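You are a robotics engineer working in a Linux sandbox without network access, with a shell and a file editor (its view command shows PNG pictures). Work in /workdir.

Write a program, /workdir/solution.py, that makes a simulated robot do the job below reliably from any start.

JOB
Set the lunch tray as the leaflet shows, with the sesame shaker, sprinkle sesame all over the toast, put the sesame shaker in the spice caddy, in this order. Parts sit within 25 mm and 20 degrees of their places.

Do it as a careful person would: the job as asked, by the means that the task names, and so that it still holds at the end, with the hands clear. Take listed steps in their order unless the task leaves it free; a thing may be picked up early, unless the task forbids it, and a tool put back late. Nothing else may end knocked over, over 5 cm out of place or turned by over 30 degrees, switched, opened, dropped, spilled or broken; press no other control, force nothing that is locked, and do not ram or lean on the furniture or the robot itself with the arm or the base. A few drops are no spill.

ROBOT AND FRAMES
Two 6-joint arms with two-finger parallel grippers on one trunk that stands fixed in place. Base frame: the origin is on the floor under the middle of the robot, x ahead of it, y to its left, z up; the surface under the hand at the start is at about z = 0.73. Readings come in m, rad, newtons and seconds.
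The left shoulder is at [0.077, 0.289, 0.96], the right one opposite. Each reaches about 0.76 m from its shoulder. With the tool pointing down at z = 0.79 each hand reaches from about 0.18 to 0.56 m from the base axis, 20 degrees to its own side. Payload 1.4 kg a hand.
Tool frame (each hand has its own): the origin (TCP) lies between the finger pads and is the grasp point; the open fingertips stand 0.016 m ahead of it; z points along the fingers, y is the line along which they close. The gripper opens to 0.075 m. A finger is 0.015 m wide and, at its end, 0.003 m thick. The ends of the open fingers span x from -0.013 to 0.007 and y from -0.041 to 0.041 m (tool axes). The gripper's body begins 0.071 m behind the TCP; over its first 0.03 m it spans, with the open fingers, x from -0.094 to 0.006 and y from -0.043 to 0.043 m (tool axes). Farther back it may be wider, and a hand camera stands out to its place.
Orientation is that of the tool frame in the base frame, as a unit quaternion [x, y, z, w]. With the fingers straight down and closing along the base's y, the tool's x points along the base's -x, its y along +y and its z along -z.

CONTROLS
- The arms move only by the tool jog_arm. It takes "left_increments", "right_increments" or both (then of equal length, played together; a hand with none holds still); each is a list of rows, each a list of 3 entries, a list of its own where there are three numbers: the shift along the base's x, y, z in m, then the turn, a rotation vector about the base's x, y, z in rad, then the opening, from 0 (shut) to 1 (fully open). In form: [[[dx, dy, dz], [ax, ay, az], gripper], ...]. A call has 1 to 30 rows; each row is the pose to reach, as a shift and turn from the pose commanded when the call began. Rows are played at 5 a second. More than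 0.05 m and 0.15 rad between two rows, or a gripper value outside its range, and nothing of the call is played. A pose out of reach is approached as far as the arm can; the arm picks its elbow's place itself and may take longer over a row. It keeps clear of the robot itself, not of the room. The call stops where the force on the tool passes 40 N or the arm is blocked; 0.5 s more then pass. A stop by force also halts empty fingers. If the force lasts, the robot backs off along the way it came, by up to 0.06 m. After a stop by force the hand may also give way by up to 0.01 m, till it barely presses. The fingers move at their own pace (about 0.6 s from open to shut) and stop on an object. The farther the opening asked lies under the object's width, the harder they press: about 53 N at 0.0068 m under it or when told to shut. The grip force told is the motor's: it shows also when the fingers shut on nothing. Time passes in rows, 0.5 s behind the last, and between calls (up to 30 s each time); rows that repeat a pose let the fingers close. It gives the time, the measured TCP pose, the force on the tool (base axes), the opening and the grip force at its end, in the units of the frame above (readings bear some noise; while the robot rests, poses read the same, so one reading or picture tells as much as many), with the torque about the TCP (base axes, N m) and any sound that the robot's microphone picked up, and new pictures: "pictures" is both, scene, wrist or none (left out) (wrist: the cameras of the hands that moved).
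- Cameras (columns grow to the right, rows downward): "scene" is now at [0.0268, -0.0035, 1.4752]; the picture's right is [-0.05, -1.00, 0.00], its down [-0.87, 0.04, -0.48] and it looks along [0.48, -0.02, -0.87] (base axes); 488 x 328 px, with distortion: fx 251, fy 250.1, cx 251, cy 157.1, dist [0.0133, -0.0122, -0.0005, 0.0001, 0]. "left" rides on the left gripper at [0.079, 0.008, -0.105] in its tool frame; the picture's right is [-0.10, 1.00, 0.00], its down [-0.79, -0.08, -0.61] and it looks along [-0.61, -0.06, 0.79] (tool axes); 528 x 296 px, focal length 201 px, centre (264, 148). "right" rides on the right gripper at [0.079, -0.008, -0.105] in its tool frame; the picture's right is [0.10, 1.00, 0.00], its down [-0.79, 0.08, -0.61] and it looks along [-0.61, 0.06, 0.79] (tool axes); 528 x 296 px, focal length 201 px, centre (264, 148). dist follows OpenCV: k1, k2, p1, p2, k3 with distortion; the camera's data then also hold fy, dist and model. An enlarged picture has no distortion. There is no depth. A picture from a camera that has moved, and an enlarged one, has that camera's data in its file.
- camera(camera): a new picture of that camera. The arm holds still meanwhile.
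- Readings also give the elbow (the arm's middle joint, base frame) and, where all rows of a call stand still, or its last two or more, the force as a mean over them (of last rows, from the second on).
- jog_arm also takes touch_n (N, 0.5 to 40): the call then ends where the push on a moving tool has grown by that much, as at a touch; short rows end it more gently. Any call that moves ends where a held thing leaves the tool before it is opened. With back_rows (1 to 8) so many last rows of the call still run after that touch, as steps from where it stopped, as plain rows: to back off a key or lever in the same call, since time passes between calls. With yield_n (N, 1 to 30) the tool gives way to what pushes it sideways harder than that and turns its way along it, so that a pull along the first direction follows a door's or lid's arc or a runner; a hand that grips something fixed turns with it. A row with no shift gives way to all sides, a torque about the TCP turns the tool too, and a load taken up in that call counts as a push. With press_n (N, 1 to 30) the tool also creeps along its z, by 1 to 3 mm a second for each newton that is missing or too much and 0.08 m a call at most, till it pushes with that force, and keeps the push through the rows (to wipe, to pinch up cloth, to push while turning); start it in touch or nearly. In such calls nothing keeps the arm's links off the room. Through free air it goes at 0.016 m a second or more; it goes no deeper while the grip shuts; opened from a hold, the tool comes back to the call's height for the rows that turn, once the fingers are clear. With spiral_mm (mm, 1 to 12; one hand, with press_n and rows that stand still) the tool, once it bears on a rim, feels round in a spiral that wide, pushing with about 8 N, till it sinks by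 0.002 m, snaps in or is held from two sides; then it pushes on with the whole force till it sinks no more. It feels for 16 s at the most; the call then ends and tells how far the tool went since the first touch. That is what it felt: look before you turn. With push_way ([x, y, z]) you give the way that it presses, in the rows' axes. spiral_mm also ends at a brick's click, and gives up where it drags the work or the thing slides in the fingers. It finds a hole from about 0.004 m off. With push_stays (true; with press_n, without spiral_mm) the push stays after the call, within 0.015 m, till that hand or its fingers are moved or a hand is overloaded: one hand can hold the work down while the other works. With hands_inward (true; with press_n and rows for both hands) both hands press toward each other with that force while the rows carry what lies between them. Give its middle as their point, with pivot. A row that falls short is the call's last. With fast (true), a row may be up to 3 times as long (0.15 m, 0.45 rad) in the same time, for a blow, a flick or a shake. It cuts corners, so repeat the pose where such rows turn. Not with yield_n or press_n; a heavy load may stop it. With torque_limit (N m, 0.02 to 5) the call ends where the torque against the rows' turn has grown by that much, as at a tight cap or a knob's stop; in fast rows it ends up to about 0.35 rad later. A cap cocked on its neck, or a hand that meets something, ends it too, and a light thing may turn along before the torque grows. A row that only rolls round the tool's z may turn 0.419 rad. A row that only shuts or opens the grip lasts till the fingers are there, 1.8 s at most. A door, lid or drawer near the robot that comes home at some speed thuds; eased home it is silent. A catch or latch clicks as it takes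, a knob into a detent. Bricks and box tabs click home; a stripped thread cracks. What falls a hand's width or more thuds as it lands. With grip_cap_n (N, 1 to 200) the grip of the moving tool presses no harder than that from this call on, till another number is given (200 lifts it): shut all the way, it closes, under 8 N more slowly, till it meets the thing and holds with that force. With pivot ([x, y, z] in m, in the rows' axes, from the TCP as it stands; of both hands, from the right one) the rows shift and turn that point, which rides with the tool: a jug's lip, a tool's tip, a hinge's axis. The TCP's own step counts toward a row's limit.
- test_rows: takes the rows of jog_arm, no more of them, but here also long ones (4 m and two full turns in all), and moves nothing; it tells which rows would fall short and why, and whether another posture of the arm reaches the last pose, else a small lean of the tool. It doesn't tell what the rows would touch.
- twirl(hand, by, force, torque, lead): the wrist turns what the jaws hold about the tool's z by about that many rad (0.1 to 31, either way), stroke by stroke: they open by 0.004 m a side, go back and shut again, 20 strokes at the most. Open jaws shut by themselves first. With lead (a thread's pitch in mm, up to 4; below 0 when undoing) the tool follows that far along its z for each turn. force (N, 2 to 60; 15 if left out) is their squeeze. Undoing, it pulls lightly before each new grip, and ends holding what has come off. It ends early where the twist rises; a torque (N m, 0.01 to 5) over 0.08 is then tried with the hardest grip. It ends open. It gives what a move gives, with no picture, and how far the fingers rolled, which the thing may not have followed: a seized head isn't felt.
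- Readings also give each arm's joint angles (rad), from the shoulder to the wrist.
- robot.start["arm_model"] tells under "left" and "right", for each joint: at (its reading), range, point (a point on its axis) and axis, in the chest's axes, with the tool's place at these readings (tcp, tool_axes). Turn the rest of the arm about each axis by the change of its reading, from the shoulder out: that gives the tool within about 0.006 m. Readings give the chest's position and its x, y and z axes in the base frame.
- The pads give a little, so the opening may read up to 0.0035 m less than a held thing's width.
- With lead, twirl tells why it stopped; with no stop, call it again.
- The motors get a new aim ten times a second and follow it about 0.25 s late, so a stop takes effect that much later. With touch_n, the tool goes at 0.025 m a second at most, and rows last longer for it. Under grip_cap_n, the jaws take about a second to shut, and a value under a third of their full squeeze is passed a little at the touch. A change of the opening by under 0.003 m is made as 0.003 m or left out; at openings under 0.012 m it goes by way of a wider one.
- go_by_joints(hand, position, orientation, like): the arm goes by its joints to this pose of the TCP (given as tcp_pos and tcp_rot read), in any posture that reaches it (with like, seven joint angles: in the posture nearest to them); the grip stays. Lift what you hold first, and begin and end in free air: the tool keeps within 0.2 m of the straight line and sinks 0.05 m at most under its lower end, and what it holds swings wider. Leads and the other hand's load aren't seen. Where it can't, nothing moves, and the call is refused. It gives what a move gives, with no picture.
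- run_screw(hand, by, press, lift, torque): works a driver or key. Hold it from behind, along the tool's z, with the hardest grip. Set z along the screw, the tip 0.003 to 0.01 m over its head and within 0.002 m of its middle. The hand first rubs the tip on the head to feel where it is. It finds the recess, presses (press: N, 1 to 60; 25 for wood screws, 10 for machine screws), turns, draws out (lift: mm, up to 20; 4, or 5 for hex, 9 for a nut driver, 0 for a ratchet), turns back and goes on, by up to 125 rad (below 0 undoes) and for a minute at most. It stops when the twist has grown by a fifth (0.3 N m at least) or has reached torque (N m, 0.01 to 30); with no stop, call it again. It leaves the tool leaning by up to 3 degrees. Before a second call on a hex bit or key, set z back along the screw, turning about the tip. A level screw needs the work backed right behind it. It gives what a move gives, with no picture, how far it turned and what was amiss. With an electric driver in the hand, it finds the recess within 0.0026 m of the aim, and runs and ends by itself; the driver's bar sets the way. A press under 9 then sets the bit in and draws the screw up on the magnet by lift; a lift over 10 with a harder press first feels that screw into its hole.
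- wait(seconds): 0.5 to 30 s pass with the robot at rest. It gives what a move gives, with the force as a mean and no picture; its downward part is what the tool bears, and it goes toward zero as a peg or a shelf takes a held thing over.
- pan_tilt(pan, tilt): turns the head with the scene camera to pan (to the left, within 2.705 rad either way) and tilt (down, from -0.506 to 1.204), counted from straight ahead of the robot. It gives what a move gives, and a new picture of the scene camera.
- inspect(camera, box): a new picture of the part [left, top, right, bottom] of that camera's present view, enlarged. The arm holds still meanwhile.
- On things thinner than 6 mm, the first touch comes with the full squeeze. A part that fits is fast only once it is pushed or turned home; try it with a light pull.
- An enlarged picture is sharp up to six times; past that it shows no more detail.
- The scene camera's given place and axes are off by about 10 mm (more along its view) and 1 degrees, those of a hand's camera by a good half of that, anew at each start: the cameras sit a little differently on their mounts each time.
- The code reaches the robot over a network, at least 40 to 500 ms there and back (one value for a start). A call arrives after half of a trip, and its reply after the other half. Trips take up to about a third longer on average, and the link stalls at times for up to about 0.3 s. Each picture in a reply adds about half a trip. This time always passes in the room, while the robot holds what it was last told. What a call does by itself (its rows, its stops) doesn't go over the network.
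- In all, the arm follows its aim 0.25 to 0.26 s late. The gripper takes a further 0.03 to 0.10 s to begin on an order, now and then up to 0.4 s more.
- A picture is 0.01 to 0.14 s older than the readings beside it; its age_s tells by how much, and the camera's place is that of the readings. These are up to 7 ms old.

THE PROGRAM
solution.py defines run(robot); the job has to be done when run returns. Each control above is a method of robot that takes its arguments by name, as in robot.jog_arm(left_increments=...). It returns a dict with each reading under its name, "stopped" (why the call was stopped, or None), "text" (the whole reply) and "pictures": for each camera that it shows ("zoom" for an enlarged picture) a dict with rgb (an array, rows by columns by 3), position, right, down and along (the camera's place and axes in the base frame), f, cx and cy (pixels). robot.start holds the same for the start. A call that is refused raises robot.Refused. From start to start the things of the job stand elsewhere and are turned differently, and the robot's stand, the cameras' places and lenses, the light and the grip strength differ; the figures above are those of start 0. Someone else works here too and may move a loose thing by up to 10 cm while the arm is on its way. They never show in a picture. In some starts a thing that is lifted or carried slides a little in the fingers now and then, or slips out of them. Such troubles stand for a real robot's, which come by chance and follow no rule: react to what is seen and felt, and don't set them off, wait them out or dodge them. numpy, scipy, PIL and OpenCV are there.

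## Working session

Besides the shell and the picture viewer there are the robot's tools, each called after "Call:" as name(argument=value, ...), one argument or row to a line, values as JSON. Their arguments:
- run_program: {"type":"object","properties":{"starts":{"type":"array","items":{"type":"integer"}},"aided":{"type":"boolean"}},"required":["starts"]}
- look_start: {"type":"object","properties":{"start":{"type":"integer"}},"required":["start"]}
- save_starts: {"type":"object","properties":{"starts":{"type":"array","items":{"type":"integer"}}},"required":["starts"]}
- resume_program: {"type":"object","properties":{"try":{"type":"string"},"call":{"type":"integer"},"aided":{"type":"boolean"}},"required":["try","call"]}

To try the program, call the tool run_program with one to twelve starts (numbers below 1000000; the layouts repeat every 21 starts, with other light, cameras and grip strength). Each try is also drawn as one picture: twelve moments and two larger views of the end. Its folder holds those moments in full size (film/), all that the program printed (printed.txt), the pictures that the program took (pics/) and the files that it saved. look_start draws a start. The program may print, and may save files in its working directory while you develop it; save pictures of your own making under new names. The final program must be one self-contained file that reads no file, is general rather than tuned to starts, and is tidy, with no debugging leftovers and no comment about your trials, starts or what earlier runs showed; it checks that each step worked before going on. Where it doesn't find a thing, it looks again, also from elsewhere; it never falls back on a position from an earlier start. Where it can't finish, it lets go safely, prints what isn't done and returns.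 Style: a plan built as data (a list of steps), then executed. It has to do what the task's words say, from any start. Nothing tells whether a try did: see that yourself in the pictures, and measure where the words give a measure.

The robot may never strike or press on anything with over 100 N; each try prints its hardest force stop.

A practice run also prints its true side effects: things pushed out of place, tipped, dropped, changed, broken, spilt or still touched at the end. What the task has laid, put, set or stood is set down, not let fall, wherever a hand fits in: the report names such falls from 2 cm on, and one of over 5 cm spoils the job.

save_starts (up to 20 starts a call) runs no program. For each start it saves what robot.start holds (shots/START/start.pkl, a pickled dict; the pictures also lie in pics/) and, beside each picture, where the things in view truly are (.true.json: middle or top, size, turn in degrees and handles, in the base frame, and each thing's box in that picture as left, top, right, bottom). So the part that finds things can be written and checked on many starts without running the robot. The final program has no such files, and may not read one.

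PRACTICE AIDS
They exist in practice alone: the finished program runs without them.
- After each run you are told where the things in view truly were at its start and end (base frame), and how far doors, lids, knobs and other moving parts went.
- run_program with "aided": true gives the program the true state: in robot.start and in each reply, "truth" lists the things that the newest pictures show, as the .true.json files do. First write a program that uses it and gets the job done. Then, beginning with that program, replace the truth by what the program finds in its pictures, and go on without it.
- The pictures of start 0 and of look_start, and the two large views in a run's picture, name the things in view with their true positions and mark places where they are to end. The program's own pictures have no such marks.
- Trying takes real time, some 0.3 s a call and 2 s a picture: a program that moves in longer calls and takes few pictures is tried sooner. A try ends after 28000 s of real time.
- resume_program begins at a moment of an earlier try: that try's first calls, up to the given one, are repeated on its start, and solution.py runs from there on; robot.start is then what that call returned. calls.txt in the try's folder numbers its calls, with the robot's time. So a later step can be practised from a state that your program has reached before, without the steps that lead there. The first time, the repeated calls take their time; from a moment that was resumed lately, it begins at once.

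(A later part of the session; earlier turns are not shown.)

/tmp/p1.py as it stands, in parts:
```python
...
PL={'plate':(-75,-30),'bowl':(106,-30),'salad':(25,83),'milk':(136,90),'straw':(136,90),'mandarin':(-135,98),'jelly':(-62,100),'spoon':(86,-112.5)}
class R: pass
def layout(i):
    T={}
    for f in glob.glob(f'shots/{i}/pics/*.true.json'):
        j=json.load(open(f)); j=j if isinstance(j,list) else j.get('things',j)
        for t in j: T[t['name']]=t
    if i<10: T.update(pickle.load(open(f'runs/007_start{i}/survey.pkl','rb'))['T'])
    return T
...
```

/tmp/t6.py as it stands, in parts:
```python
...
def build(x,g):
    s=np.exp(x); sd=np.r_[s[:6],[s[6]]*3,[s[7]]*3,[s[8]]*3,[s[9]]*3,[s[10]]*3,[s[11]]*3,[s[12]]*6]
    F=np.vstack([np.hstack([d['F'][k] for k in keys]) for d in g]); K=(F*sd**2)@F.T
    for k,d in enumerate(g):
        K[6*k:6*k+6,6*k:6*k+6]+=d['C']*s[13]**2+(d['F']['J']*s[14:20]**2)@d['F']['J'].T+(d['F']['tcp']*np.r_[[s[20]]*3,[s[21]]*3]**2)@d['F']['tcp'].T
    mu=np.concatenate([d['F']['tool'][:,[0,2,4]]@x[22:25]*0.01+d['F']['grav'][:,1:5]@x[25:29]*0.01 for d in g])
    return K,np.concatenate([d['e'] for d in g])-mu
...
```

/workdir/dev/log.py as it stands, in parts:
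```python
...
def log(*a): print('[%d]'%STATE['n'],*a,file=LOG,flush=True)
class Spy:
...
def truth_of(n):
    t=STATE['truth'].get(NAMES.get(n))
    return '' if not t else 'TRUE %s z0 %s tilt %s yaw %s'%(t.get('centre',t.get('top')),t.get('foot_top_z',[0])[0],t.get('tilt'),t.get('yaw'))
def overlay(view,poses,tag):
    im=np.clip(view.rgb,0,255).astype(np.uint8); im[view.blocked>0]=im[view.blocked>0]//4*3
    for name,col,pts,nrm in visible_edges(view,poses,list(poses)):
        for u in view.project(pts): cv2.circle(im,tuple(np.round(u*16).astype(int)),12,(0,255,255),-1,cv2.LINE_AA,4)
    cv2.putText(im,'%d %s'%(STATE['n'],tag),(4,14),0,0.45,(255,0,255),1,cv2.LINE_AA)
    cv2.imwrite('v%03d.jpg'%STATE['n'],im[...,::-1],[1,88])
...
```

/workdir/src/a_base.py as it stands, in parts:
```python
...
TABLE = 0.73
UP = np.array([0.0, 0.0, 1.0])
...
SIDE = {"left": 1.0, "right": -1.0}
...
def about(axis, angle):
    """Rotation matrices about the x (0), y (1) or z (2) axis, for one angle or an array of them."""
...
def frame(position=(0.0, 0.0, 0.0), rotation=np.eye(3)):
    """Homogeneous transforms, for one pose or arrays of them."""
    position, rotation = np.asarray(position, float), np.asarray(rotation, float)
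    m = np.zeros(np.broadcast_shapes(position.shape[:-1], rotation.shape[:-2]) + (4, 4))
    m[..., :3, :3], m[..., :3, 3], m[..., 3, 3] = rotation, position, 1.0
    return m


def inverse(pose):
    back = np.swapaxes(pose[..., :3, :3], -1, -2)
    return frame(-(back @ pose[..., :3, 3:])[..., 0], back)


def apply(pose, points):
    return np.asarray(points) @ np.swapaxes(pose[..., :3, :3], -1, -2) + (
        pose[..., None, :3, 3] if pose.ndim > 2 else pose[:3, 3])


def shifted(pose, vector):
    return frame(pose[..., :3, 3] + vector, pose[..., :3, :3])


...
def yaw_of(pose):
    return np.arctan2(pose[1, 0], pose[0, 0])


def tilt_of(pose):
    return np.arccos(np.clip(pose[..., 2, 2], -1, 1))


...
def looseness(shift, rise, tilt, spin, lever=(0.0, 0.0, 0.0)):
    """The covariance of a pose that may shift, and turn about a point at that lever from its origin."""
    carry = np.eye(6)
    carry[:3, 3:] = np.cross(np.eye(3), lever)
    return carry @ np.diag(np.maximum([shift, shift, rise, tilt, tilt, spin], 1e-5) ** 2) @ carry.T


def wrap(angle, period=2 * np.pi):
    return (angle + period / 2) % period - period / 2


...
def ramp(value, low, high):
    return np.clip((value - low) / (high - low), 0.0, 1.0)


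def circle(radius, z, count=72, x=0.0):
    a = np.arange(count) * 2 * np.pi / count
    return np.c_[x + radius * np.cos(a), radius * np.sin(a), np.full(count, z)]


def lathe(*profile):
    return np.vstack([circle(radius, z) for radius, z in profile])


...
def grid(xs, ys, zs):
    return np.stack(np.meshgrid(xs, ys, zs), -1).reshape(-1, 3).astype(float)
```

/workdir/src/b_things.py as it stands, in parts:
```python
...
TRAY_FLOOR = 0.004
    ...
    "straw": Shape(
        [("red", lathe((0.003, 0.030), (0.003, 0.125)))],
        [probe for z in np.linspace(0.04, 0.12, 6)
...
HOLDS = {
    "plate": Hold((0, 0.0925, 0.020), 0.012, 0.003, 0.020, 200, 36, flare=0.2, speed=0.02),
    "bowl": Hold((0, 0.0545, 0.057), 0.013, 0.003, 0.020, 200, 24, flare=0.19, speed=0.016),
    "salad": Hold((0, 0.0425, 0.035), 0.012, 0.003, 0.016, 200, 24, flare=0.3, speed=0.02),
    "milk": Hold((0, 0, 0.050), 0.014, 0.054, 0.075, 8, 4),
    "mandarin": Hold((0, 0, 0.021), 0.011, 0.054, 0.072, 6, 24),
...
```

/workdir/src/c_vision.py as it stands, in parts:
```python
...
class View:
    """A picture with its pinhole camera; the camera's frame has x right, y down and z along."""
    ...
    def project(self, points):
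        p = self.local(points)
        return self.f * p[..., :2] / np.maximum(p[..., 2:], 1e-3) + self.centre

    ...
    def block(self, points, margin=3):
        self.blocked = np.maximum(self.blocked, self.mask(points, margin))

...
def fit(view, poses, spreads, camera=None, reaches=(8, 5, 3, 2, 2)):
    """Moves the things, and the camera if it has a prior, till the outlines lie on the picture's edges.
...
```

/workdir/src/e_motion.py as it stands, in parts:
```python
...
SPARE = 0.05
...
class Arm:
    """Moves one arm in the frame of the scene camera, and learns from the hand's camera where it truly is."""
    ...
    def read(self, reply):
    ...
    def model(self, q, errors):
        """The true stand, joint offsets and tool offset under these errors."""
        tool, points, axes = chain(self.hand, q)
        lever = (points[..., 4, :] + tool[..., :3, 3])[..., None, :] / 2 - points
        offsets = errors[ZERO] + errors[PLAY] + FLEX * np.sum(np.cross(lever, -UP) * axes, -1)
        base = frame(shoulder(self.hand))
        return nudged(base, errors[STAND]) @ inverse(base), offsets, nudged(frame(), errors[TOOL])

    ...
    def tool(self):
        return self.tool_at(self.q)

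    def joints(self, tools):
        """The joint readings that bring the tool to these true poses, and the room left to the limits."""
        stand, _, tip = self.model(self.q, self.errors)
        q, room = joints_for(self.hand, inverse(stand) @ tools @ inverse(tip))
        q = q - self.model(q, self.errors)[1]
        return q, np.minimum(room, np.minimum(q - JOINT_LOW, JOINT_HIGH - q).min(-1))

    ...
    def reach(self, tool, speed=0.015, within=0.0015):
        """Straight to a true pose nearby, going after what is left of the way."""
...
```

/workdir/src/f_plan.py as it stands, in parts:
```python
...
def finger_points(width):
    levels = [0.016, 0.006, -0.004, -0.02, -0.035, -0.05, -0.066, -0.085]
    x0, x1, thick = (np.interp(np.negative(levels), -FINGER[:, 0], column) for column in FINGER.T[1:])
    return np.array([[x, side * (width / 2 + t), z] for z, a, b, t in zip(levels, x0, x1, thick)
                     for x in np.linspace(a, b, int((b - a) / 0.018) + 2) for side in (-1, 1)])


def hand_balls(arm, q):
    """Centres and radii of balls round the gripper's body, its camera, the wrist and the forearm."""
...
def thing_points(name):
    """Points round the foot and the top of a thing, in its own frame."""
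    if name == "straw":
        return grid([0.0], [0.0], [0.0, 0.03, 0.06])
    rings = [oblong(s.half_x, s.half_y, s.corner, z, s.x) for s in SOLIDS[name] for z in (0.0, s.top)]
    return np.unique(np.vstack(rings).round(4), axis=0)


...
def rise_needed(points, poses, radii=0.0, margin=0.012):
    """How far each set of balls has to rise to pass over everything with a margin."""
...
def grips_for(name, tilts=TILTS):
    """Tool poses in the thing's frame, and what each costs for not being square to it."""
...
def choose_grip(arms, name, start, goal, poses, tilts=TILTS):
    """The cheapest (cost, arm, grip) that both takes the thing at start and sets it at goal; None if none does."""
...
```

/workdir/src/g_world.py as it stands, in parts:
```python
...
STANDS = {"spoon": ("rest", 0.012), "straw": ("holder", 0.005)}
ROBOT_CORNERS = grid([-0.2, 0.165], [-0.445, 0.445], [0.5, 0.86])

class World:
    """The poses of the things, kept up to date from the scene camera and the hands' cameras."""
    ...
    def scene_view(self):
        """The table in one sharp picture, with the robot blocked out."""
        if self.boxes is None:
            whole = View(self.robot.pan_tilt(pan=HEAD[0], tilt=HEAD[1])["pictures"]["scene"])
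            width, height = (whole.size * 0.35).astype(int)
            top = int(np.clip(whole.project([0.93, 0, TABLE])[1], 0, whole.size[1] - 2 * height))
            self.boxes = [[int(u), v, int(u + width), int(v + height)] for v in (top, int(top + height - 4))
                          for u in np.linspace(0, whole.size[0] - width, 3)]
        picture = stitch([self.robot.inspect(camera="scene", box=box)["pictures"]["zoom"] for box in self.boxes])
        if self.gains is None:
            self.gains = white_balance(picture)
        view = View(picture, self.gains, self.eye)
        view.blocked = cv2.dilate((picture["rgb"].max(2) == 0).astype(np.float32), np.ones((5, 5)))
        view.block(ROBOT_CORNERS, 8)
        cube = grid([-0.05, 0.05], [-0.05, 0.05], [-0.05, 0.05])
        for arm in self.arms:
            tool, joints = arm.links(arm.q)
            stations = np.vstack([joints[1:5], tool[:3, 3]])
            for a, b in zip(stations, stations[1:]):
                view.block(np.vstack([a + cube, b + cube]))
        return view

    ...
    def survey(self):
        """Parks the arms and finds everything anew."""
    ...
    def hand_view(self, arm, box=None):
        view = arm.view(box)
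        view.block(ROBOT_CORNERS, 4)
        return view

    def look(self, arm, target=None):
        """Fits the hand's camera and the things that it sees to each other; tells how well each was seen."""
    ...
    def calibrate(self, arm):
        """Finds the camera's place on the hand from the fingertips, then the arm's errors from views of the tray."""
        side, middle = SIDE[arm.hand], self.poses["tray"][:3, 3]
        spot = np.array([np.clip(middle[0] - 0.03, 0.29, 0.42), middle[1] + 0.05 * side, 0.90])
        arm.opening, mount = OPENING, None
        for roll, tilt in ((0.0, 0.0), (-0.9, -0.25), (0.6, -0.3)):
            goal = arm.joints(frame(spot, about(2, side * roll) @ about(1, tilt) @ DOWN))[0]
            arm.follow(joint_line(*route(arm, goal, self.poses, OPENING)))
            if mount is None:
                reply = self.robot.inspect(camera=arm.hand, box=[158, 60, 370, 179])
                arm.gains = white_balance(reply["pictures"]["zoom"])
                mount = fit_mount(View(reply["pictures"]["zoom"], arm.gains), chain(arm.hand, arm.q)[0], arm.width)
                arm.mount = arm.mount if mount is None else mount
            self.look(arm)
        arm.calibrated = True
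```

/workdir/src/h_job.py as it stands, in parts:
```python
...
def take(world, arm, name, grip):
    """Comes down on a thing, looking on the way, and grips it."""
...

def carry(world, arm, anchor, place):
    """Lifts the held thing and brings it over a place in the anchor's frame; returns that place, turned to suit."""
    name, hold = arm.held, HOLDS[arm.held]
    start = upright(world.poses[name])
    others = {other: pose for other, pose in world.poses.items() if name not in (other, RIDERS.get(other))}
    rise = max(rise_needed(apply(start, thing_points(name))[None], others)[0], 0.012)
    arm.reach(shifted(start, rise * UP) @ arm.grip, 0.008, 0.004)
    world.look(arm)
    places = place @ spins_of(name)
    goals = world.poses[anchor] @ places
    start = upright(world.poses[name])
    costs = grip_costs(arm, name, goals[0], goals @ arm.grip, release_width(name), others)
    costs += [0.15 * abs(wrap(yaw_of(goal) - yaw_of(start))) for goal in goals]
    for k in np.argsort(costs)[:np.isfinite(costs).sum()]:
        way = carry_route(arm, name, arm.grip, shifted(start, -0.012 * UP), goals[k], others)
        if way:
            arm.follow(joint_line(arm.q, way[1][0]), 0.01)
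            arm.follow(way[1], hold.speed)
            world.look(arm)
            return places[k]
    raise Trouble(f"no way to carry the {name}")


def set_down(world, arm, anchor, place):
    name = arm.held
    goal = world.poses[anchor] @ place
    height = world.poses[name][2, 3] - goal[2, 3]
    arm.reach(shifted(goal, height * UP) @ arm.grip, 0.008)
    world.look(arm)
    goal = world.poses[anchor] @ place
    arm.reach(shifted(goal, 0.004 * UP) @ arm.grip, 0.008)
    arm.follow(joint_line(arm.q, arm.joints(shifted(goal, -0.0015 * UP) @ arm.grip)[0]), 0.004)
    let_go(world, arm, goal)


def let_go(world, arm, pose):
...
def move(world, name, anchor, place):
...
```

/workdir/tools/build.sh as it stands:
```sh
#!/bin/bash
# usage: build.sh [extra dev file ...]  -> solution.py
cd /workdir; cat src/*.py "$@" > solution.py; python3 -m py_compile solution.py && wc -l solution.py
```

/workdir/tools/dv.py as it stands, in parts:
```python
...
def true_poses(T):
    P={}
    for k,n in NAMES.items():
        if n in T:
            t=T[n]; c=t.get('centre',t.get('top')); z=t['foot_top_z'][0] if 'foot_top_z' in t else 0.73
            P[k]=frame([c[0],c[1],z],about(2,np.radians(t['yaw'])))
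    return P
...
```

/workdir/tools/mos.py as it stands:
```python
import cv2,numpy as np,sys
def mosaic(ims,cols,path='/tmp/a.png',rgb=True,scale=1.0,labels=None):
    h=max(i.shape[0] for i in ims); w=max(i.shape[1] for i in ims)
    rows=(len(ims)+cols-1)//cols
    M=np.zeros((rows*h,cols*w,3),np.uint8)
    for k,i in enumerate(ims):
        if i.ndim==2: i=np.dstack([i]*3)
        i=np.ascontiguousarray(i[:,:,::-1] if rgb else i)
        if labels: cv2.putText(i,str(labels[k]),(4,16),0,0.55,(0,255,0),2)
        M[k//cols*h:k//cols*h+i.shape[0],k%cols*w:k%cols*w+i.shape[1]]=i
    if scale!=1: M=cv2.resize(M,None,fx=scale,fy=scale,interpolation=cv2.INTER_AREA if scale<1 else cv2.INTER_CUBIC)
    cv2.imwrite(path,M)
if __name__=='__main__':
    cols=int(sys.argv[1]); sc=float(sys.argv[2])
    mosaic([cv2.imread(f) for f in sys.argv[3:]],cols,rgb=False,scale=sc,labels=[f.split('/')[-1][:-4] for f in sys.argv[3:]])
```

```bash
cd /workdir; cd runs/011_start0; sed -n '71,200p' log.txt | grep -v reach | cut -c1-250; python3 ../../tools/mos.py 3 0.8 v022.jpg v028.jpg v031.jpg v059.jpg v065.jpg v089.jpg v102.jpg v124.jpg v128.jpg
```

```text
[132] look r d [0 0 0 0 0 0] tra 1.00/25 bow 0.73/11 man 0.78/40 sal 0.80/20 spo 1.00/52 str 0.30/23 mil 0.98/47 | milk pos [ 568.3 -303.8  795. ] tilt 0.5 TRUE [0.595, -0.297, 0.831] z0 0.793 tilt 2 yaw 17.0
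[137]   fingers 0.0636 width 0.0636 grip 0.1 F [-1.9 -0.7 -0.7]
[139] look r d [0 0 0 0 1 0] tra 0.92/37 bow 0.82/11 mil 1.00/72 man 0.73/41 sal 0.69/35 spo 0.98/55 str 0.22/23 | milk pos [ 570.2 -305.8  733.9] tilt 0.0 TRUE [0.596, -0.297, 0.77] z0 0.734 tilt 0 yaw 17.0
[147] scan missing set() tra0.76 lea0.99 pla0.99 toa0.80 bow0.74 mil0.82 jel0.88 man0.91 sal0.93 spo1.00 str0.84 cad0.88 sha0.59
[147] choose mandarin (np.float64(0.77), 'right', 'tilt 34')
[150] look r d [-1  1  0  7  3 -2] tra 0.41/32 pla 0.50/16 bow 0.44/36 mil 0.40/43 man 0.95/22 sal 0.91/11 spo 0.95/42 cad 0.17/6 sha 0.69/16 | mandarin pos [ 411.8 -456.9  730. ] tilt 0.0 TRUE [0.44, -0.451, 0.75] z0 0.73 tilt 0 yaw 66.0
[152] look r d [ 0  1  0  3  1 -1] tra 0.48/23 pla 0.33/12 bow 0.31/32 mil 0.33/40 man 1.00/50 spo 0.89/36 sha 0.85/13 | mandarin pos [ 412.1 -458.2  730.1] tilt 0.0 TRUE [0.44, -0.451, 0.75] z0 0.73 tilt 0 yaw 66.0
[157]   fingers 0.0 width 0.0511 grip 5.8 F [-0.3 -0.3  0. ]
[159] look r d [ 0  1  0  1  4 -1] tra 0.71/14 pla 0.21/14 bow 0.20/15 mil 0.38/16 jel 1.00/5 spo 0.81/32 man 0.57/35 | mandarin pos [ 411.4 -457.2  739. ] tilt 2.2 TRUE [0.439, -0.45, 0.759] z0 0.739 tilt 0 yaw 66.0
[163] look r d [ 0 -1 -1 -3 -1  2] tra 0.93/57 pla 0.67/33 cad 0.00/4 sha 0.94/16 man 0.59/34 | mandarin pos [498.9 -44.  757.7] tilt 2.9 TRUE [0.525, -0.037, 0.779] z0 0.757 tilt 3 yaw 68.0
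[166] look r d [ 0  0 -1 -2  2  1] tra 0.86/50 pla 0.69/32 cad 0.00/4 sha 0.94/16 man 0.59/34 | mandarin pos [497.4 -42.  756.1] tilt 2.0 TRUE [0.522, -0.036, 0.777] z0 0.754 tilt 5 yaw 67.0
[169]   fingers 0.0621 width 0.0620 grip 0.1 F [-1.  -0.4  1.1]
[171] look r d [0 1 0 1 0 0] tra 0.97/61 pla 0.70/33 man 0.84/50 cad 0.33/6 sha 1.00/16 | mandarin pos [499.8 -42.  734.2] tilt 0.0 TRUE [0.525, -0.034, 0.754] z0 0.734 tilt 0 yaw 67.0
[179] scan missing set() tra0.73 lea0.99 pla0.99 toa0.80 bow0.73 mil0.80 jel0.87 man0.92 sal0.96 spo1.00 str0.84 cad0.88 sha0.60
[179] choose jelly (np.float64(0.51), 'right', 'tilt 0')
[181] look r d [0 0 0 1 1 0] jel 1.00/46 | jelly pos [ 423.7 -578.5  730.1] tilt 0.0 TRUE [0.451, -0.569, 0.747] z0 0.73 tilt 0 yaw -43.0
[183] look r d [ 0  0 -1  1  1  0] jel 0.92/60 | jelly pos [ 422.4 -579.4  730.2] tilt 0.0 TRUE [0.451, -0.569, 0.747] z0 0.73 tilt 0 yaw -43.0
[188]   fingers 0.0 width 0.0499 grip 4.7 F [ 1.5 -1.3  0.4]
[190] look r d [0 0 0 0 0 0] jel 0.72/50 | jelly pos [ 419.4 -578.5  742.9] tilt 1.4 TRUE [0.448, -0.568, 0.758] z0 0.741 tilt 1 yaw -42.0
[194] look r d [-2  1 -1  1  4  3] tra 0.74/19 bow 0.00/9 mil 0.00/5 man 1.00/28 sal 0.90/20 jel 0.74/50 | jelly pos [ 517.8 -111.6  757.9] tilt 2.0 TRUE [0.542, -0.102, 0.775] z0 0.757 tilt 2 yaw -40.0
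[196] look r d [ 0  0  0 -2  1  0] tra 1.00/13 bow 0.00/8 mil 0.33/6 man 1.00/28 sal 0.89/19 jel 0.69/49 | jelly pos [ 523.2 -114.4  757.2] tilt 5.3 TRUE [0.547, -0.103, 0.774] z0 0.757 tilt 1 yaw -40.0
[201]   fingers 0.060899999999999996 width 0.0608 grip 0.1 F [-1.3 -0.5  1.3]
[203] look r d [ 0  0 -1  0  2  1] tra 1.00/12 bow 0.00/9 mil 0.00/5 jel 1.00/59 man 1.00/28 sal 0.66/44 | jelly pos [ 522.8 -111.4  734.2] tilt 0.0 TRUE [0.548, -0.103, 0.751] z0 0.734 tilt 0 yaw -40.0
[211] scan missing set() tra0.73 lea1.00 pla0.99 toa0.81 bow0.74 mil0.80 jel0.85 man0.92 sal0.95 spo1.00 str0.84 cad0.88 sha0.60
[211] choose spoon (np.float64(2.64), 'right', 'tilt 11')
[213] look r d [0 0 0 2 1 0] tra 0.97/36 bow 1.00/45 spo 0.98/52 | spoon pos [ 521.2 -421.2  742. ] tilt 0.0 TRUE [0.549, -0.415, 0.746] z0 0.742 tilt 0 yaw -118.0
[215] look r d [-1  1  0  2  2  3] tra 0.95/56 bow 0.62/42 spo 0.99/82 | spoon pos [ 521.7 -421.5  742. ] tilt 0.0 TRUE [0.549, -0.415, 0.746] z0 0.742 tilt 0 yaw -118.0
[221]   fingers 0.0 width 0.0129 grip 17.4 F [-0.7  0.   2.1]
[224] look r d [ 0  0  0 -1  0 -1] tra 0.96/54 bow 0.59/39 spo 0.96/27 | spoon pos [ 525.  -421.5  778.5] tilt 0.8 TRUE [0.55, -0.416, 0.781] z0 0.776 tilt 0 yaw -119.0
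```

View /tmp/a.png

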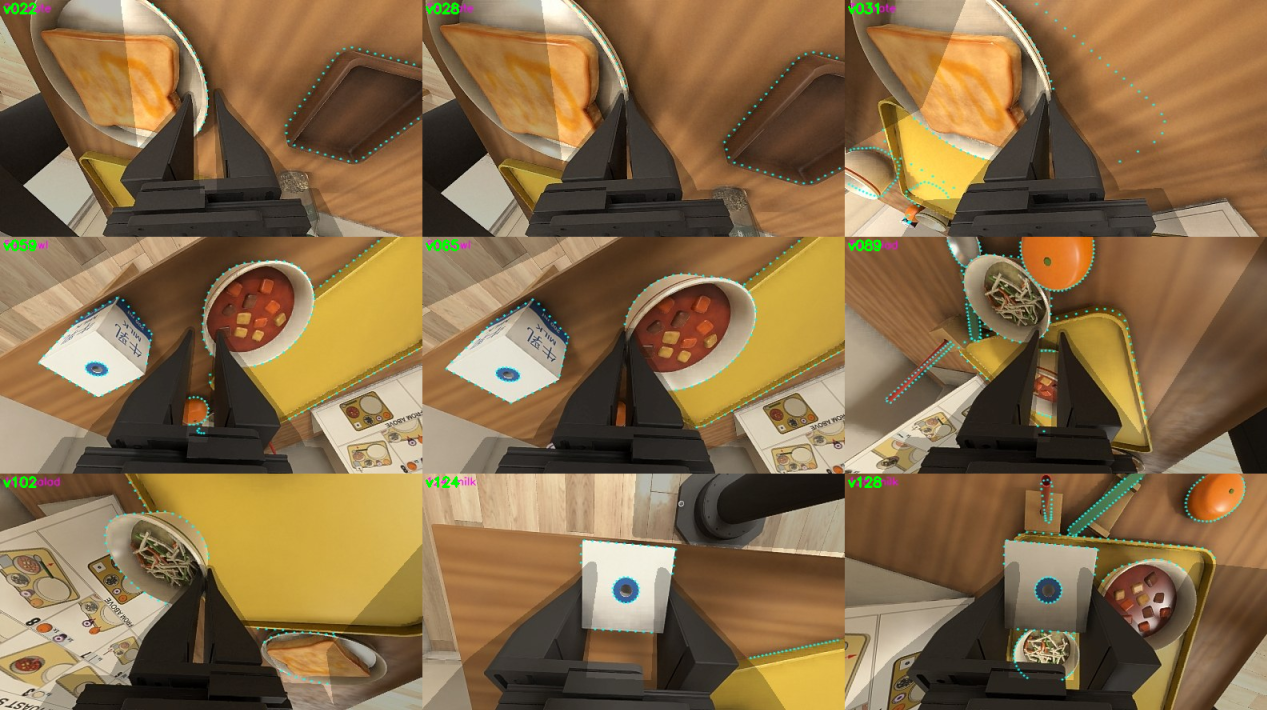

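View /workdir/runs/011_start0/film.png

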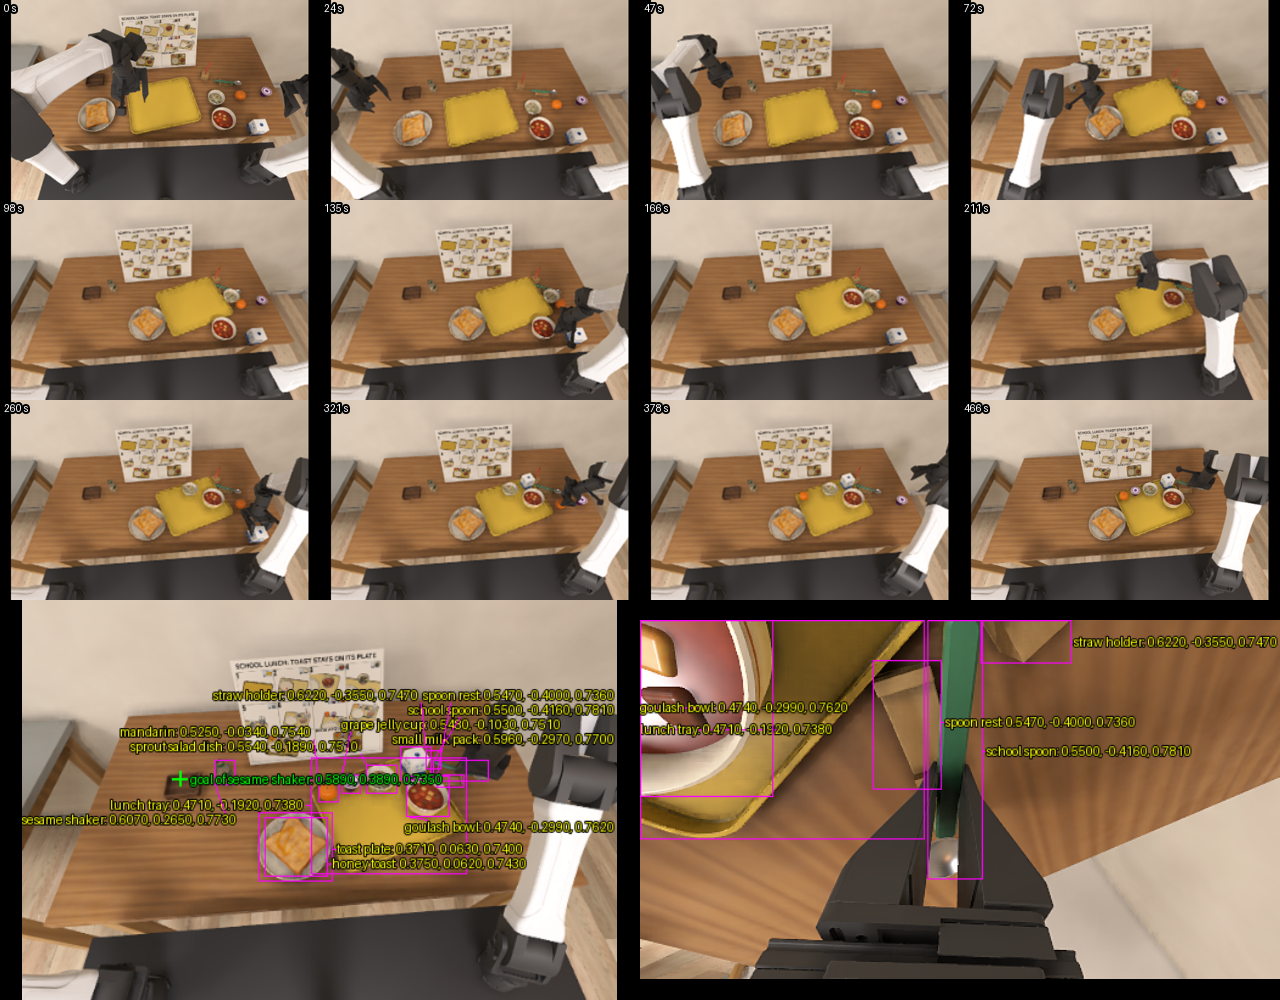

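```bash
cd /workdir && python3 - <<'EOF'
import re
def sub(f,a,b):
    s=open(f).read(); assert a in s,(f,a); open(f,'w').write(s.replace(a,b))
sub('src/g_world.py','ROBOT_CORNERS = grid([-0.2, 0.165], [-0.445, 0.445], [0.5, 0.86])','ROBOT_POINTS = grid(np.linspace(-0.1, 0.16, 6), np.linspace(-0.44, 0.44, 30), [0.03, 0.128])')
sub('src/g_world.py','view.block(ROBOT_CORNERS, 8)','view.block(apply(self.poses["robot"], ROBOT_POINTS), 10)')
sub('src/g_world.py','view.block(ROBOT_CORNERS, 4)','view.block(apply(self.poses["robot"], ROBOT_POINTS), 4)')
sub('src/g_world.py','        arm.calibrated = True\n','        arm.calibrated = True\n        self.poses["robot"] = arm.model(arm.q, arm.errors)[0] @ frame([0, 0, TABLE])\n')
sub('src/b_things.py','flare=0.2, speed=0.02','flare=0.3, speed=0.02')
sub('src/b_things.py','lathe((0.003, 0.030), (0.003, 0.125))','lathe((0.003, 0.0), (0.003, 0.125))')
sub('src/h_job.py','''    arm.reach(shifted(start, rise * UP) @ arm.grip, 0.008, 0.004)
    world.look(arm)
''','''    hover(world, arm, lambda: shifted(start, rise * UP))
''')
sub('src/h_job.py','''def carry(''','''def hover(world, arm, goal):
    """Brings the held thing to a pose nearby, and corrects that till the camera sees it there and level."""
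    for _ in range(4):
        arm.reach(goal() @ arm.grip, 0.008, 0.002)
        world.look(arm)
        points = thing_points(arm.held)
        if abs(apply(world.poses[arm.held], points) - apply(goal(), points)).max() < 0.004:
            return


def carry(''')
sub('src/h_job.py','''    arm.reach(shifted(goal, height * UP) @ arm.grip, 0.008)
    world.look(arm)
''','''    hover(world, arm, lambda: shifted(world.poses[anchor] @ place, height * UP))
''')
EOF
cat > dev/t_straw.py <<'EOF'

def zoom_at(w,arm,point,size=110):
    v=View({'rgb':np.zeros((296,528,3)),'position':[0,0,0],'right':[1,0,0],'down':[0,1,0],'along':[0,0,1],'f':201,'cx':264,'cy':148},pose=arm.tool@arm.mount)
    half=np.array([size,size*296/528])/2; c=np.clip(v.project(point),half,[528,296]-half)
    return w.hand_view(arm,[int(x) for x in np.r_[c-half,c+half]])
def run(robot):
    w=World(Spy(robot))
    try:
        w.survey()
        move(w,'plate','tray',frame([-0.072,-0.031,TRAY_FLOOR])); w.survey()
        move(w,'milk','tray',frame([0.136,0.090,TRAY_FLOOR])); w.survey()
        place=frame([0,0,0.003])
        _,arm,grip=choose_grip(w.arms,'straw',w.poses['straw'],w.poses['milk']@place,w.poses,np.radians([0,12,24,30]))
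        take(w,arm,'straw',grip); place=carry(w,arm,'milk',place)
        for h in (0.006,0.003,0.003,-0.004,-0.012,-0.03):
            arm.reach(w.poses['milk']@shifted(place,[0,0,0.069+h])@arm.grip,0.005,0.0005)
            v=zoom_at(w,arm,apply(w.poses['milk'],[0,0,0.075]),130)
            P={'milk':w.poses['milk'],'straw':arm.tool@inverse(arm.grip)}
            lever=P['straw'][:3,:3]@HOLDS['straw'].point
            Q,seen,_=fit(v,P,{'milk':looseness(0.003,0.001,0.003,0.02),'straw':looseness(0.0005,0.0005,0.03,0,lever)},reaches=(16,10,6,4,3))
            if h>0: w.poses['milk']=Q['milk']; arm.grip=inverse(Q['straw'])@arm.tool
            overlay(v,Q,'h %g'%h)
            log('zoom',h,seen,'tip in milk',(inverse(Q['milk'])@Q['straw'])[:3,3]*1000,truth_of('straw'),truth_of('milk'))
        arm.reach(w.poses['milk']@place@arm.grip,0.008)
        let_go(w,arm,w.poses['milk']@place); w.survey()
    except Exception: print(traceback.format_exc()[-500:])
EOF
tools/build.sh dev/log.py dev/t_straw.py
```

```text
1301 solution.py
```

Call:
run_program(
  starts=[0],
  aided=true,
)

```text
start 0: the program ran to its end; ended at 275 s after 141 calls; force stops 0; side effects: none; picture: runs/012_start0/film.png
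truly, at the start (base frame, m): lunch tray middle [0.417, -0.001, 0.738], turned -80.0 degrees; toast plate middle [0.366, 0.338, 0.74], turned -78.0 degrees; goulash bowl middle [0.3, -0.295, 0.758], turned -89.0 degrees; sprout salad dish middle [0.428, -0.292, 0.747], turned -99.0 degrees; small milk pack middle [0.253, -0.449, 0.766], turned -90.0 degrees; mandarin middle [0.439, -0.428, 0.75], turned 102.0 degrees; grape jelly cup middle [0.451, -0.569, 0.747], turned -43.0 degrees; school spoon middle [0.532, -0.384, 0.746], turned -102.0 degrees; drinking straw middle [0.583, -0.26, 0.797], turned -108.0 degrees; sesame shaker middle [0.607, 0.265, 0.773], turned 20.0 degrees; honey toast middle [0.367, 0.338, 0.743]; caddy top [0.589, 0.389, 0.735], turned -86.0 degrees; spoon rest middle [0.533, -0.377, 0.736], turned -102.0 degrees
truly, at the end (base frame, m): lunch tray middle [0.417, -0.001, 0.738], turned -80.0 degrees; toast plate middle [0.375, 0.06, 0.744], turned -55.0 degrees; goulash bowl middle [0.3, -0.295, 0.758], turned -89.0 degrees; sprout salad dish middle [0.428, -0.292, 0.747], turned -99.0 degrees; small milk pack middle [0.526, -0.118, 0.77], turned -79.0 degrees; mandarin middle [0.439, -0.428, 0.75], turned 102.0 degrees; grape jelly cup middle [0.451, -0.569, 0.747], turned -43.0 degrees; school spoon middle [0.532, -0.384, 0.746], turned -102.0 degrees; sesame shaker middle [0.607, 0.265, 0.773], turned 20.0 degrees; honey toast middle [0.374, 0.06, 0.747]; caddy top [0.589, 0.389, 0.735], turned -86.0 degrees
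```

```bash
cd /workdir && sed 's/np.float64//g' runs/012_start0/log.txt | awk '/choose milk/{f=1} /choose straw/{f=0} !f' | tail -n +12 | cut -c1-290
```

```text
[22]   reach err [ 1.2  0.3  1.5 -4.2 -0.4 -2.8] F [1.2 1.4 0.2]
[24]   reach err [ 0.1  0.7  0.2  4.3  1.  -1.8] F [-1.7 -1.5  0.9]
[25]   fingers 0.0 width 0.0023 grip 53.1 F [-1.8 -1.8  0.1]
[28]   reach err [ 1.5  1.   0.6  0.2 -2.  -1. ] F [ 1.5  2.1 -3.9]
[29] look l d [-1  0  0  1  0 -2] tra 0.95/42 cad 1.00/10 sha 1.00/16 pla 0.93/40 | plate pos [348.5 337.7 740.8] tilt 1.3 TRUE [0.376, 0.343, 0.751] z0 0.741 tilt 0 yaw -71.0
[30]   reach err [ 0.2 -0.4 -0.   1.1 -0.4  3.3] F [ 0.5 -0.1 -3.1]
[31] look l d [0 0 0 0 0 1] tra 0.95/44 cad 1.00/5 sha 1.00/16 pla 0.95/41 | plate pos [342.5 334.  742.3] tilt 0.5 TRUE [0.369, 0.338, 0.752] z0 0.738 tilt 1 yaw -74.0
[34] look l d [ 1  1  1 -1 -5  1] tra 0.88/33 pla 1.00/42 | plate pos [352.2  59.4 760.9] tilt 0.4 TRUE [0.375, 0.066, 0.772] z0 0.761 tilt 1 yaw -54.0
[35]   reach err [ 1.  -0.4  0.7 -5.7 -2.8  4.7] F [ 0.8  0.2 -1. ]
[36] look l d [0 0 0 0 0 0] tra 0.97/34 pla 1.00/42 | plate pos [347.1  57.3 759.9] tilt 0.6 TRUE [0.37, 0.063, 0.771] z0 0.76 tilt 1 yaw -56.0
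[39]   reach err [-0.  -1.1  0.8 -4.4  2.1  6.6] F [ 0.3  0.3 -2.8]
[41]   fingers 0.0133 width 0.0137 grip 0.2 F [1.5 0.2 0.9]
[43] look l d [ 0 -1  1 -3 -2 -1] tra 0.98/42 pla 1.00/37 | plate pos [351.9  54.7 733.9] tilt 0.1 TRUE [0.375, 0.06, 0.744] z0 0.734 tilt 0 yaw -55.0
[51] scan missing set() tra0.96 lea1.00 pla0.97 toa0.79 bow0.77 mil0.85 jel0.88 man0.88 sal0.96 spo1.00 str0.85 cad0.88 sha0.61
[91] choose straw ((0.61), 'right', 'tilt 24')
[94] look r d [-3 -2 -1  0  5  5] tra 0.54/56 pla 1.00/14 mil 0.83/75 str 0.80/40 cad 0.54/24 sha 1.00/16 | straw pos [ 558.5 -263.2  735. ] tilt 0.0 TRUE [0.583, -0.26, 0.797] z0 0.735 tilt 0 yaw -108.0
[95]   reach err [ 0.8  0.9  1.3 -3.1 -4.4 10.1] F [-4.8  0.3 -0.2]
[96] look r d [ 0  0  1  2 -2  0] tra 0.59/46 pla 1.00/8 mil 0.84/77 str 0.85/40 cad 0.52/25 sha 1.00/16 | straw pos [ 557.8 -263.4  735. ] tilt 0.0 TRUE [0.583, -0.26, 0.797] z0 0.735 tilt 0 yaw -108.0
[97]   reach err [-0.3  0.5 -0.3  5.9  2.4 -3.7] F [-0.2  0.1 -0.1]
[98]   reach err [ 0.9 -0.7 -0.2  0.3 -4.5  5.3] F [-0.9  0.   1.5]
[99]   fingers 0.0 width 0.0043 grip 5.5 F [-3.8 -0.5  1.2]
[101]   reach err [ 0.1  0.7 -1.3  0.4  0.4  0.6] F [-2.1  0.7 -1.5]
[102] look r d [-1  0  0 -1  2  4] tra 0.51/57 pla 1.00/8 mil 0.81/79 cad 0.52/25 sha 1.00/16 str 0.62/40 | straw pos [ 557.2 -261.4  778.1] tilt 0.6 TRUE [0.582, -0.258, 0.84] z0 0.777 tilt 0 yaw -106.0
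[105] look r d [ 0  0  1  5 -1 -3] tra 0.93/29 pla 1.00/29 mil 1.00/38 cad 0.79/28 sha 1.00/16 str 0.74/39 | straw pos [ 505.2 -120.3  819.1] tilt 1.1 TRUE [0.528, -0.119, 0.883] z0 0.821 tilt 1 yaw -110.0
[108]   reach err [-1.1 -0.2 -0.4  1.3  3.3  2.1] F [ 3.9  1.2 -0.2]
[109] zoom 0.006 {'milk': ((0.9207920792079208), (101.0)), 'straw': ((0.4888888888888889), (45.0))} tip in milk [-0.2  0.9 79.5] TRUE [0.527, -0.117, 0.875] z0 0.813 tilt 1 yaw -111.0 TRUE [0.526, -0.118, 0.77] z0 0.734 tilt 0 yaw -80.0
[112]   reach err [-1.   0.2  1.2  2.3  0.5  1.2] F [0.9 1.2 1.4]
[113] zoom 0.003 {'milk': ((0.9761904761904762), (84.0)), 'straw': ((0.4666666666666667), (45.0))} tip in milk [-0.2 -0.1 74.8] TRUE [0.528, -0.118, 0.87] z0 0.808 tilt 1 yaw -111.0 TRUE [0.526, -0.118, 0.77] z0 0.734 tilt 0 yaw -80.0
[116]   reach err [ 0.7 -0.2 -2.2  1.7 -4.3  2. ] F [-0.4 -0.4 -0.2]
[117] zoom 0.003 {'milk': ((0.9803921568627451), (102.0)), 'straw': ((0.4888888888888889), (45.0))} tip in milk [-0.9 -0.  78. ] TRUE [0.528, -0.118, 0.873] z0 0.811 tilt 1 yaw -111.0 TRUE [0.526, -0.118, 0.77] z0 0.734 tilt 0 yaw -80.0
[120]   reach err [ 0.6  1.4 -0.4 -3.7  8.7  4.3] F [3.8 2.1 0.2]
[121] zoom -0.004 {'milk': ((0.9540229885057471), (87.0)), 'straw': ((0.07462686567164178), (67.0))} tip in milk [10.6  3.  68.1] TRUE [0.527, -0.118, 0.862] z0 0.8 tilt 0 yaw -111.0 TRUE [0.526, -0.118, 0.77] z0 0.734 tilt 0 yaw -80.0
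[124]   reach err [ 0.1 -0.1  0.6  0.5 -0.2 -0.4] F [0.7 0.5 0.2]
[125] zoom -0.012 {'milk': ((0.9425287356321839), (87.0)), 'straw': ((0.20512820512820512), (39.0))} tip in milk [10.9  1.6 59.6] TRUE [0.527, -0.118, 0.854] z0 0.792 tilt 1 yaw -111.0 TRUE [0.526, -0.118, 0.77] z0 0.734 tilt 0 yaw -80.0
[128]   reach err [-0.5 -0.   0.4  1.7 -2.9 -0.3] F [-0.9 -1.5 -0.3]
[129] zoom -0.03 {'milk': ((0.95), (80.0)), 'straw': ((0.28125), (64.0))} tip in milk [-1.2 -0.  41.5] TRUE [0.527, -0.118, 0.837] z0 0.774 tilt 1 yaw -111.0 TRUE [0.526, -0.118, 0.77] z0 0.734 tilt 0 yaw -80.0
[130]   reach err [ 0.1 -0.  -0.7  2.2 -2.8 -0. ] F [-0.1 -0.4  4.8]
[131]   fingers 0.0153 width 0.0152 grip 0.0 F [1.  0.6 1.4]
[133] look r d [-1  0 -1 -1  3  2] tra 0.77/35 pla 1.00/32 mil 1.00/49 str 0.51/41 cad 0.66/29 sha 1.00/16 | straw pos [ 506.5 -119.7  734. ] tilt 0.2 TRUE [0.527, -0.119, 0.799] z0 0.737 tilt 0 yaw -112.0
[141] scan missing set() tra0.85 lea1.00 pla0.97 toa0.80 bow0.77 mil0.65 jel0.88 man0.88 sal0.96 spo1.00 str0.85 cad0.88 sha0.60
```

```bash
cd /workdir/runs/012_start0; python3 ../../tools/mos.py 3 0.85 v105.jpg v109.jpg v113.jpg v121.jpg v129.jpg v133.jpg
```

```text
(no output)
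```

View /tmp/a.png

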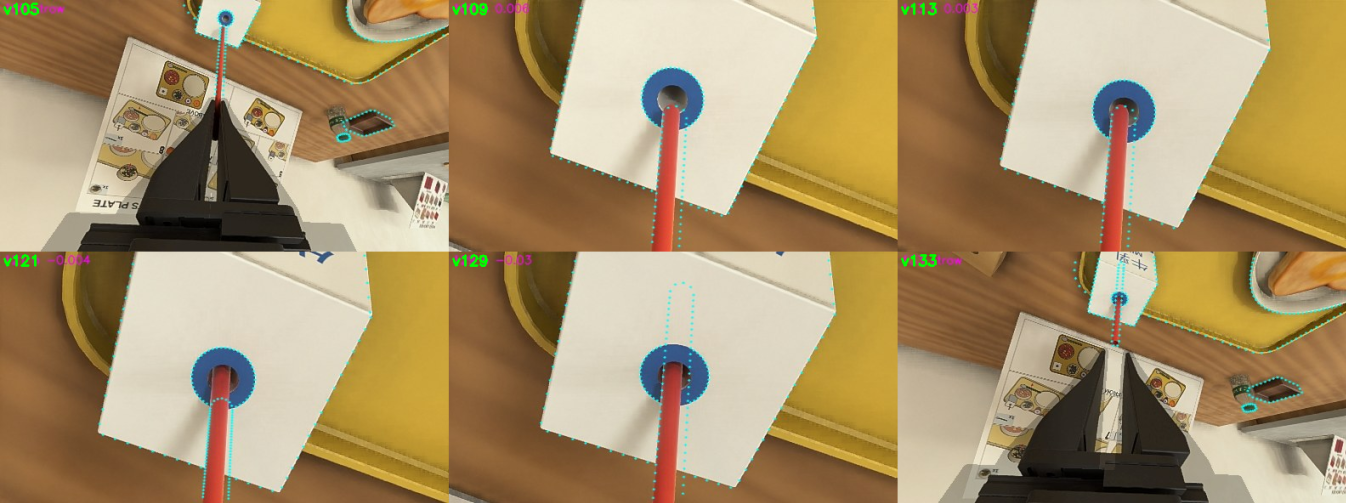

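```bash
cd /workdir
cat > tools/sub.py <<'EOF'
def sub(f,a,b):
    f='/workdir/'+f; s=open(f).read(); assert s.count(a)>=1,(f,a); open(f,'w').write(s.replace(a,b))
def between(f,a,b,new):
    f='/workdir/'+f; s=open(f).read(); i=s.index(a); j=s.index(b,i+1) if b else len(s); open(f,'w').write(s[:i]+new+s[j:])
EOF
python3 - <<'EOF'
exec(open('/workdir/tools/sub.py').read())
sub('src/b_things.py','lathe((0.003, 0.0), (0.003, 0.125))','lathe((0.0022, 0.0), (0.0022, 0.125))')
open('/workdir/src/f_plan.py','a').write('''
# ---------------------------------------------------------------- tipping the shaker

MOUTH = np.array([0.0, 0.0, 0.086])
SHAKER_POINTS = np.vstack([circle(0.021, 0.0, 8), circle(0.021, 0.055, 8), circle(0.012, 0.086, 4)])


def tipped(mouth, heading, angle, spin):
    """Poses of the shaker with its mouth at a point, tipped by an angle toward a heading."""
    rotation = about(2, heading) @ about(1, angle) @ about(2, spin)
    return frame(mouth - rotation @ MOUTH, rotation)


def pour_rise(arm, grip, shakers, poses):
    """How far each pose of the shaker has to rise to be clear, and the joints' room there."""
    flat = shakers.reshape(-1, 4, 4)
    carried = np.vstack([SHAKER_POINTS, apply(grip, finger_points(HOLDS["shaker"].width))])
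    centres, radii = hand_balls(arm, arm.joints(flat @ grip)[0])
    rise = np.maximum(rise_needed(apply(flat, carried), poses), rise_needed(centres, poses, radii, 0.008))
    room = arm.joints(shifted(flat, np.outer(rise, UP)) @ grip)[1]
    return rise.reshape(shakers.shape[:-2]), room.reshape(shakers.shape[:-2])


def choose_pour(arm, grip, spots, poses, angle):
    """The cheapest (cost, heading, spin) to tip the shaker over the first spot and take it to all the others."""
    turns = np.arange(24) * np.pi / 12
    heading, spin = (x.reshape(-1, 1) for x in np.meshgrid(turns, turns))
    angles = np.r_[np.linspace(0, angle, 8), np.full(len(spots) - 1, angle)]
    mouths = np.vstack([[spots[0]] * 7, spots])
    shakers = tipped(mouths, heading, angles, spin)
    q, room = arm.joints(shifted(shakers, 0.07 * UP) @ grip)
    able = np.flatnonzero((room.min(1) > 0) & (abs(np.diff(q, axis=1)).max((1, 2)) < 1.2))
    if not len(able):
        return np.inf, None, None
    rise, room = pour_rise(arm, grip, shakers[able], poses)
    costs = 30 * rise[:, 7:].max(1) + 10 * rise[:, 4:7].max(1) + 2 * ramp(room.min(1), 0.3, 0.0) ** 2
    costs[room.min(1) < SPARE] = np.inf
    k = np.argmin(costs)
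    return costs[k], heading[able[k], 0], spin[able[k], 0]

''')
EOF
cat > /tmp/p2.py <<'EOF'
exec(open('/tmp/p1.py').read().split('for i in map')[0])
for i in map(int,sys.argv[1:]):
    T=layout(i); P=true_poses(T); r=R(); r.start=pickle.load(open(f'shots/{i}/start.pkl','rb'))
    arms=[Arm(r,h) for h in SIDE]
    y=yaw_of(P['tray']); y=y if abs(wrap(y+np.radians(125)))<np.pi/2 else y+np.pi
    P['tray']=frame(P['tray'][:3,3],about(2,y)); P['robot']=frame([0,0,TABLE])
    P['leaflet']=frame([P['tray'][0,3]+0.25,P['tray'][1,3],TABLE],about(2,-np.pi/2))
    for n,xy in PL.items(): P[n]=P['tray']@frame([xy[0]/1000,xy[1]/1000,TRAY_FLOOR])
    P['toast']=P['plate']; P.pop('shaker',0)
    spots=apply(P['toast'],[[0,0,0.022],[.045,.045,.022],[-.045,.045,.022],[-.045,-.045,.022],[.045,-.045,.022]])
    for ang in (125,150):
        grips,_=grips_for('shaker',np.radians([24,42,56])); s=''; t0=time.time()
        for g in grips:
            c,h,sp=choose_pour(arms[0],g,spots,P,np.radians(ang))
            if np.isfinite(c):
                rise,room=pour_rise(arms[0],g,tipped(spots,h,np.radians(ang),sp),P)
                s+=' | %s%d: %.1f head %d rise %d room %.2f'%('camdown' if g[2,0]<0 else 'camup',180-np.degrees(tilt_of(g)),c,np.degrees(h),rise.max()*1000,room.min())
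        print(i,ang,s,'%.1fs'%(time.time()-t0))
EOF
python3 /tmp/p2.py 0 3 5 6
```

```text
0 125  | camup41: 4.0 head 210 rise 84 room 0.10 | camup56: 2.4 head 224 rise 58 room 0.26 | camdown56: 2.5 head 59 rise 58 room 0.28 0.1s
0 150  0.1s
3 125  | camup41: 3.8 head 75 rise 80 room 0.11 | camup56: 2.1 head 75 rise 51 room 0.35 | camdown56: 2.8 head 59 rise 65 room 0.20 0.2s
3 150  0.1s
5 125  | camdown56: 4.0 head 45 rise 109 room 0.24 0.1s
5 150  0.1s
6 125  | camup41: 3.5 head 90 rise 81 room 0.19 | camup56: 2.1 head 75 rise 51 room 0.32 | camdown56: 2.7 head 59 rise 65 room 0.22 0.1s
6 150  0.1s
```

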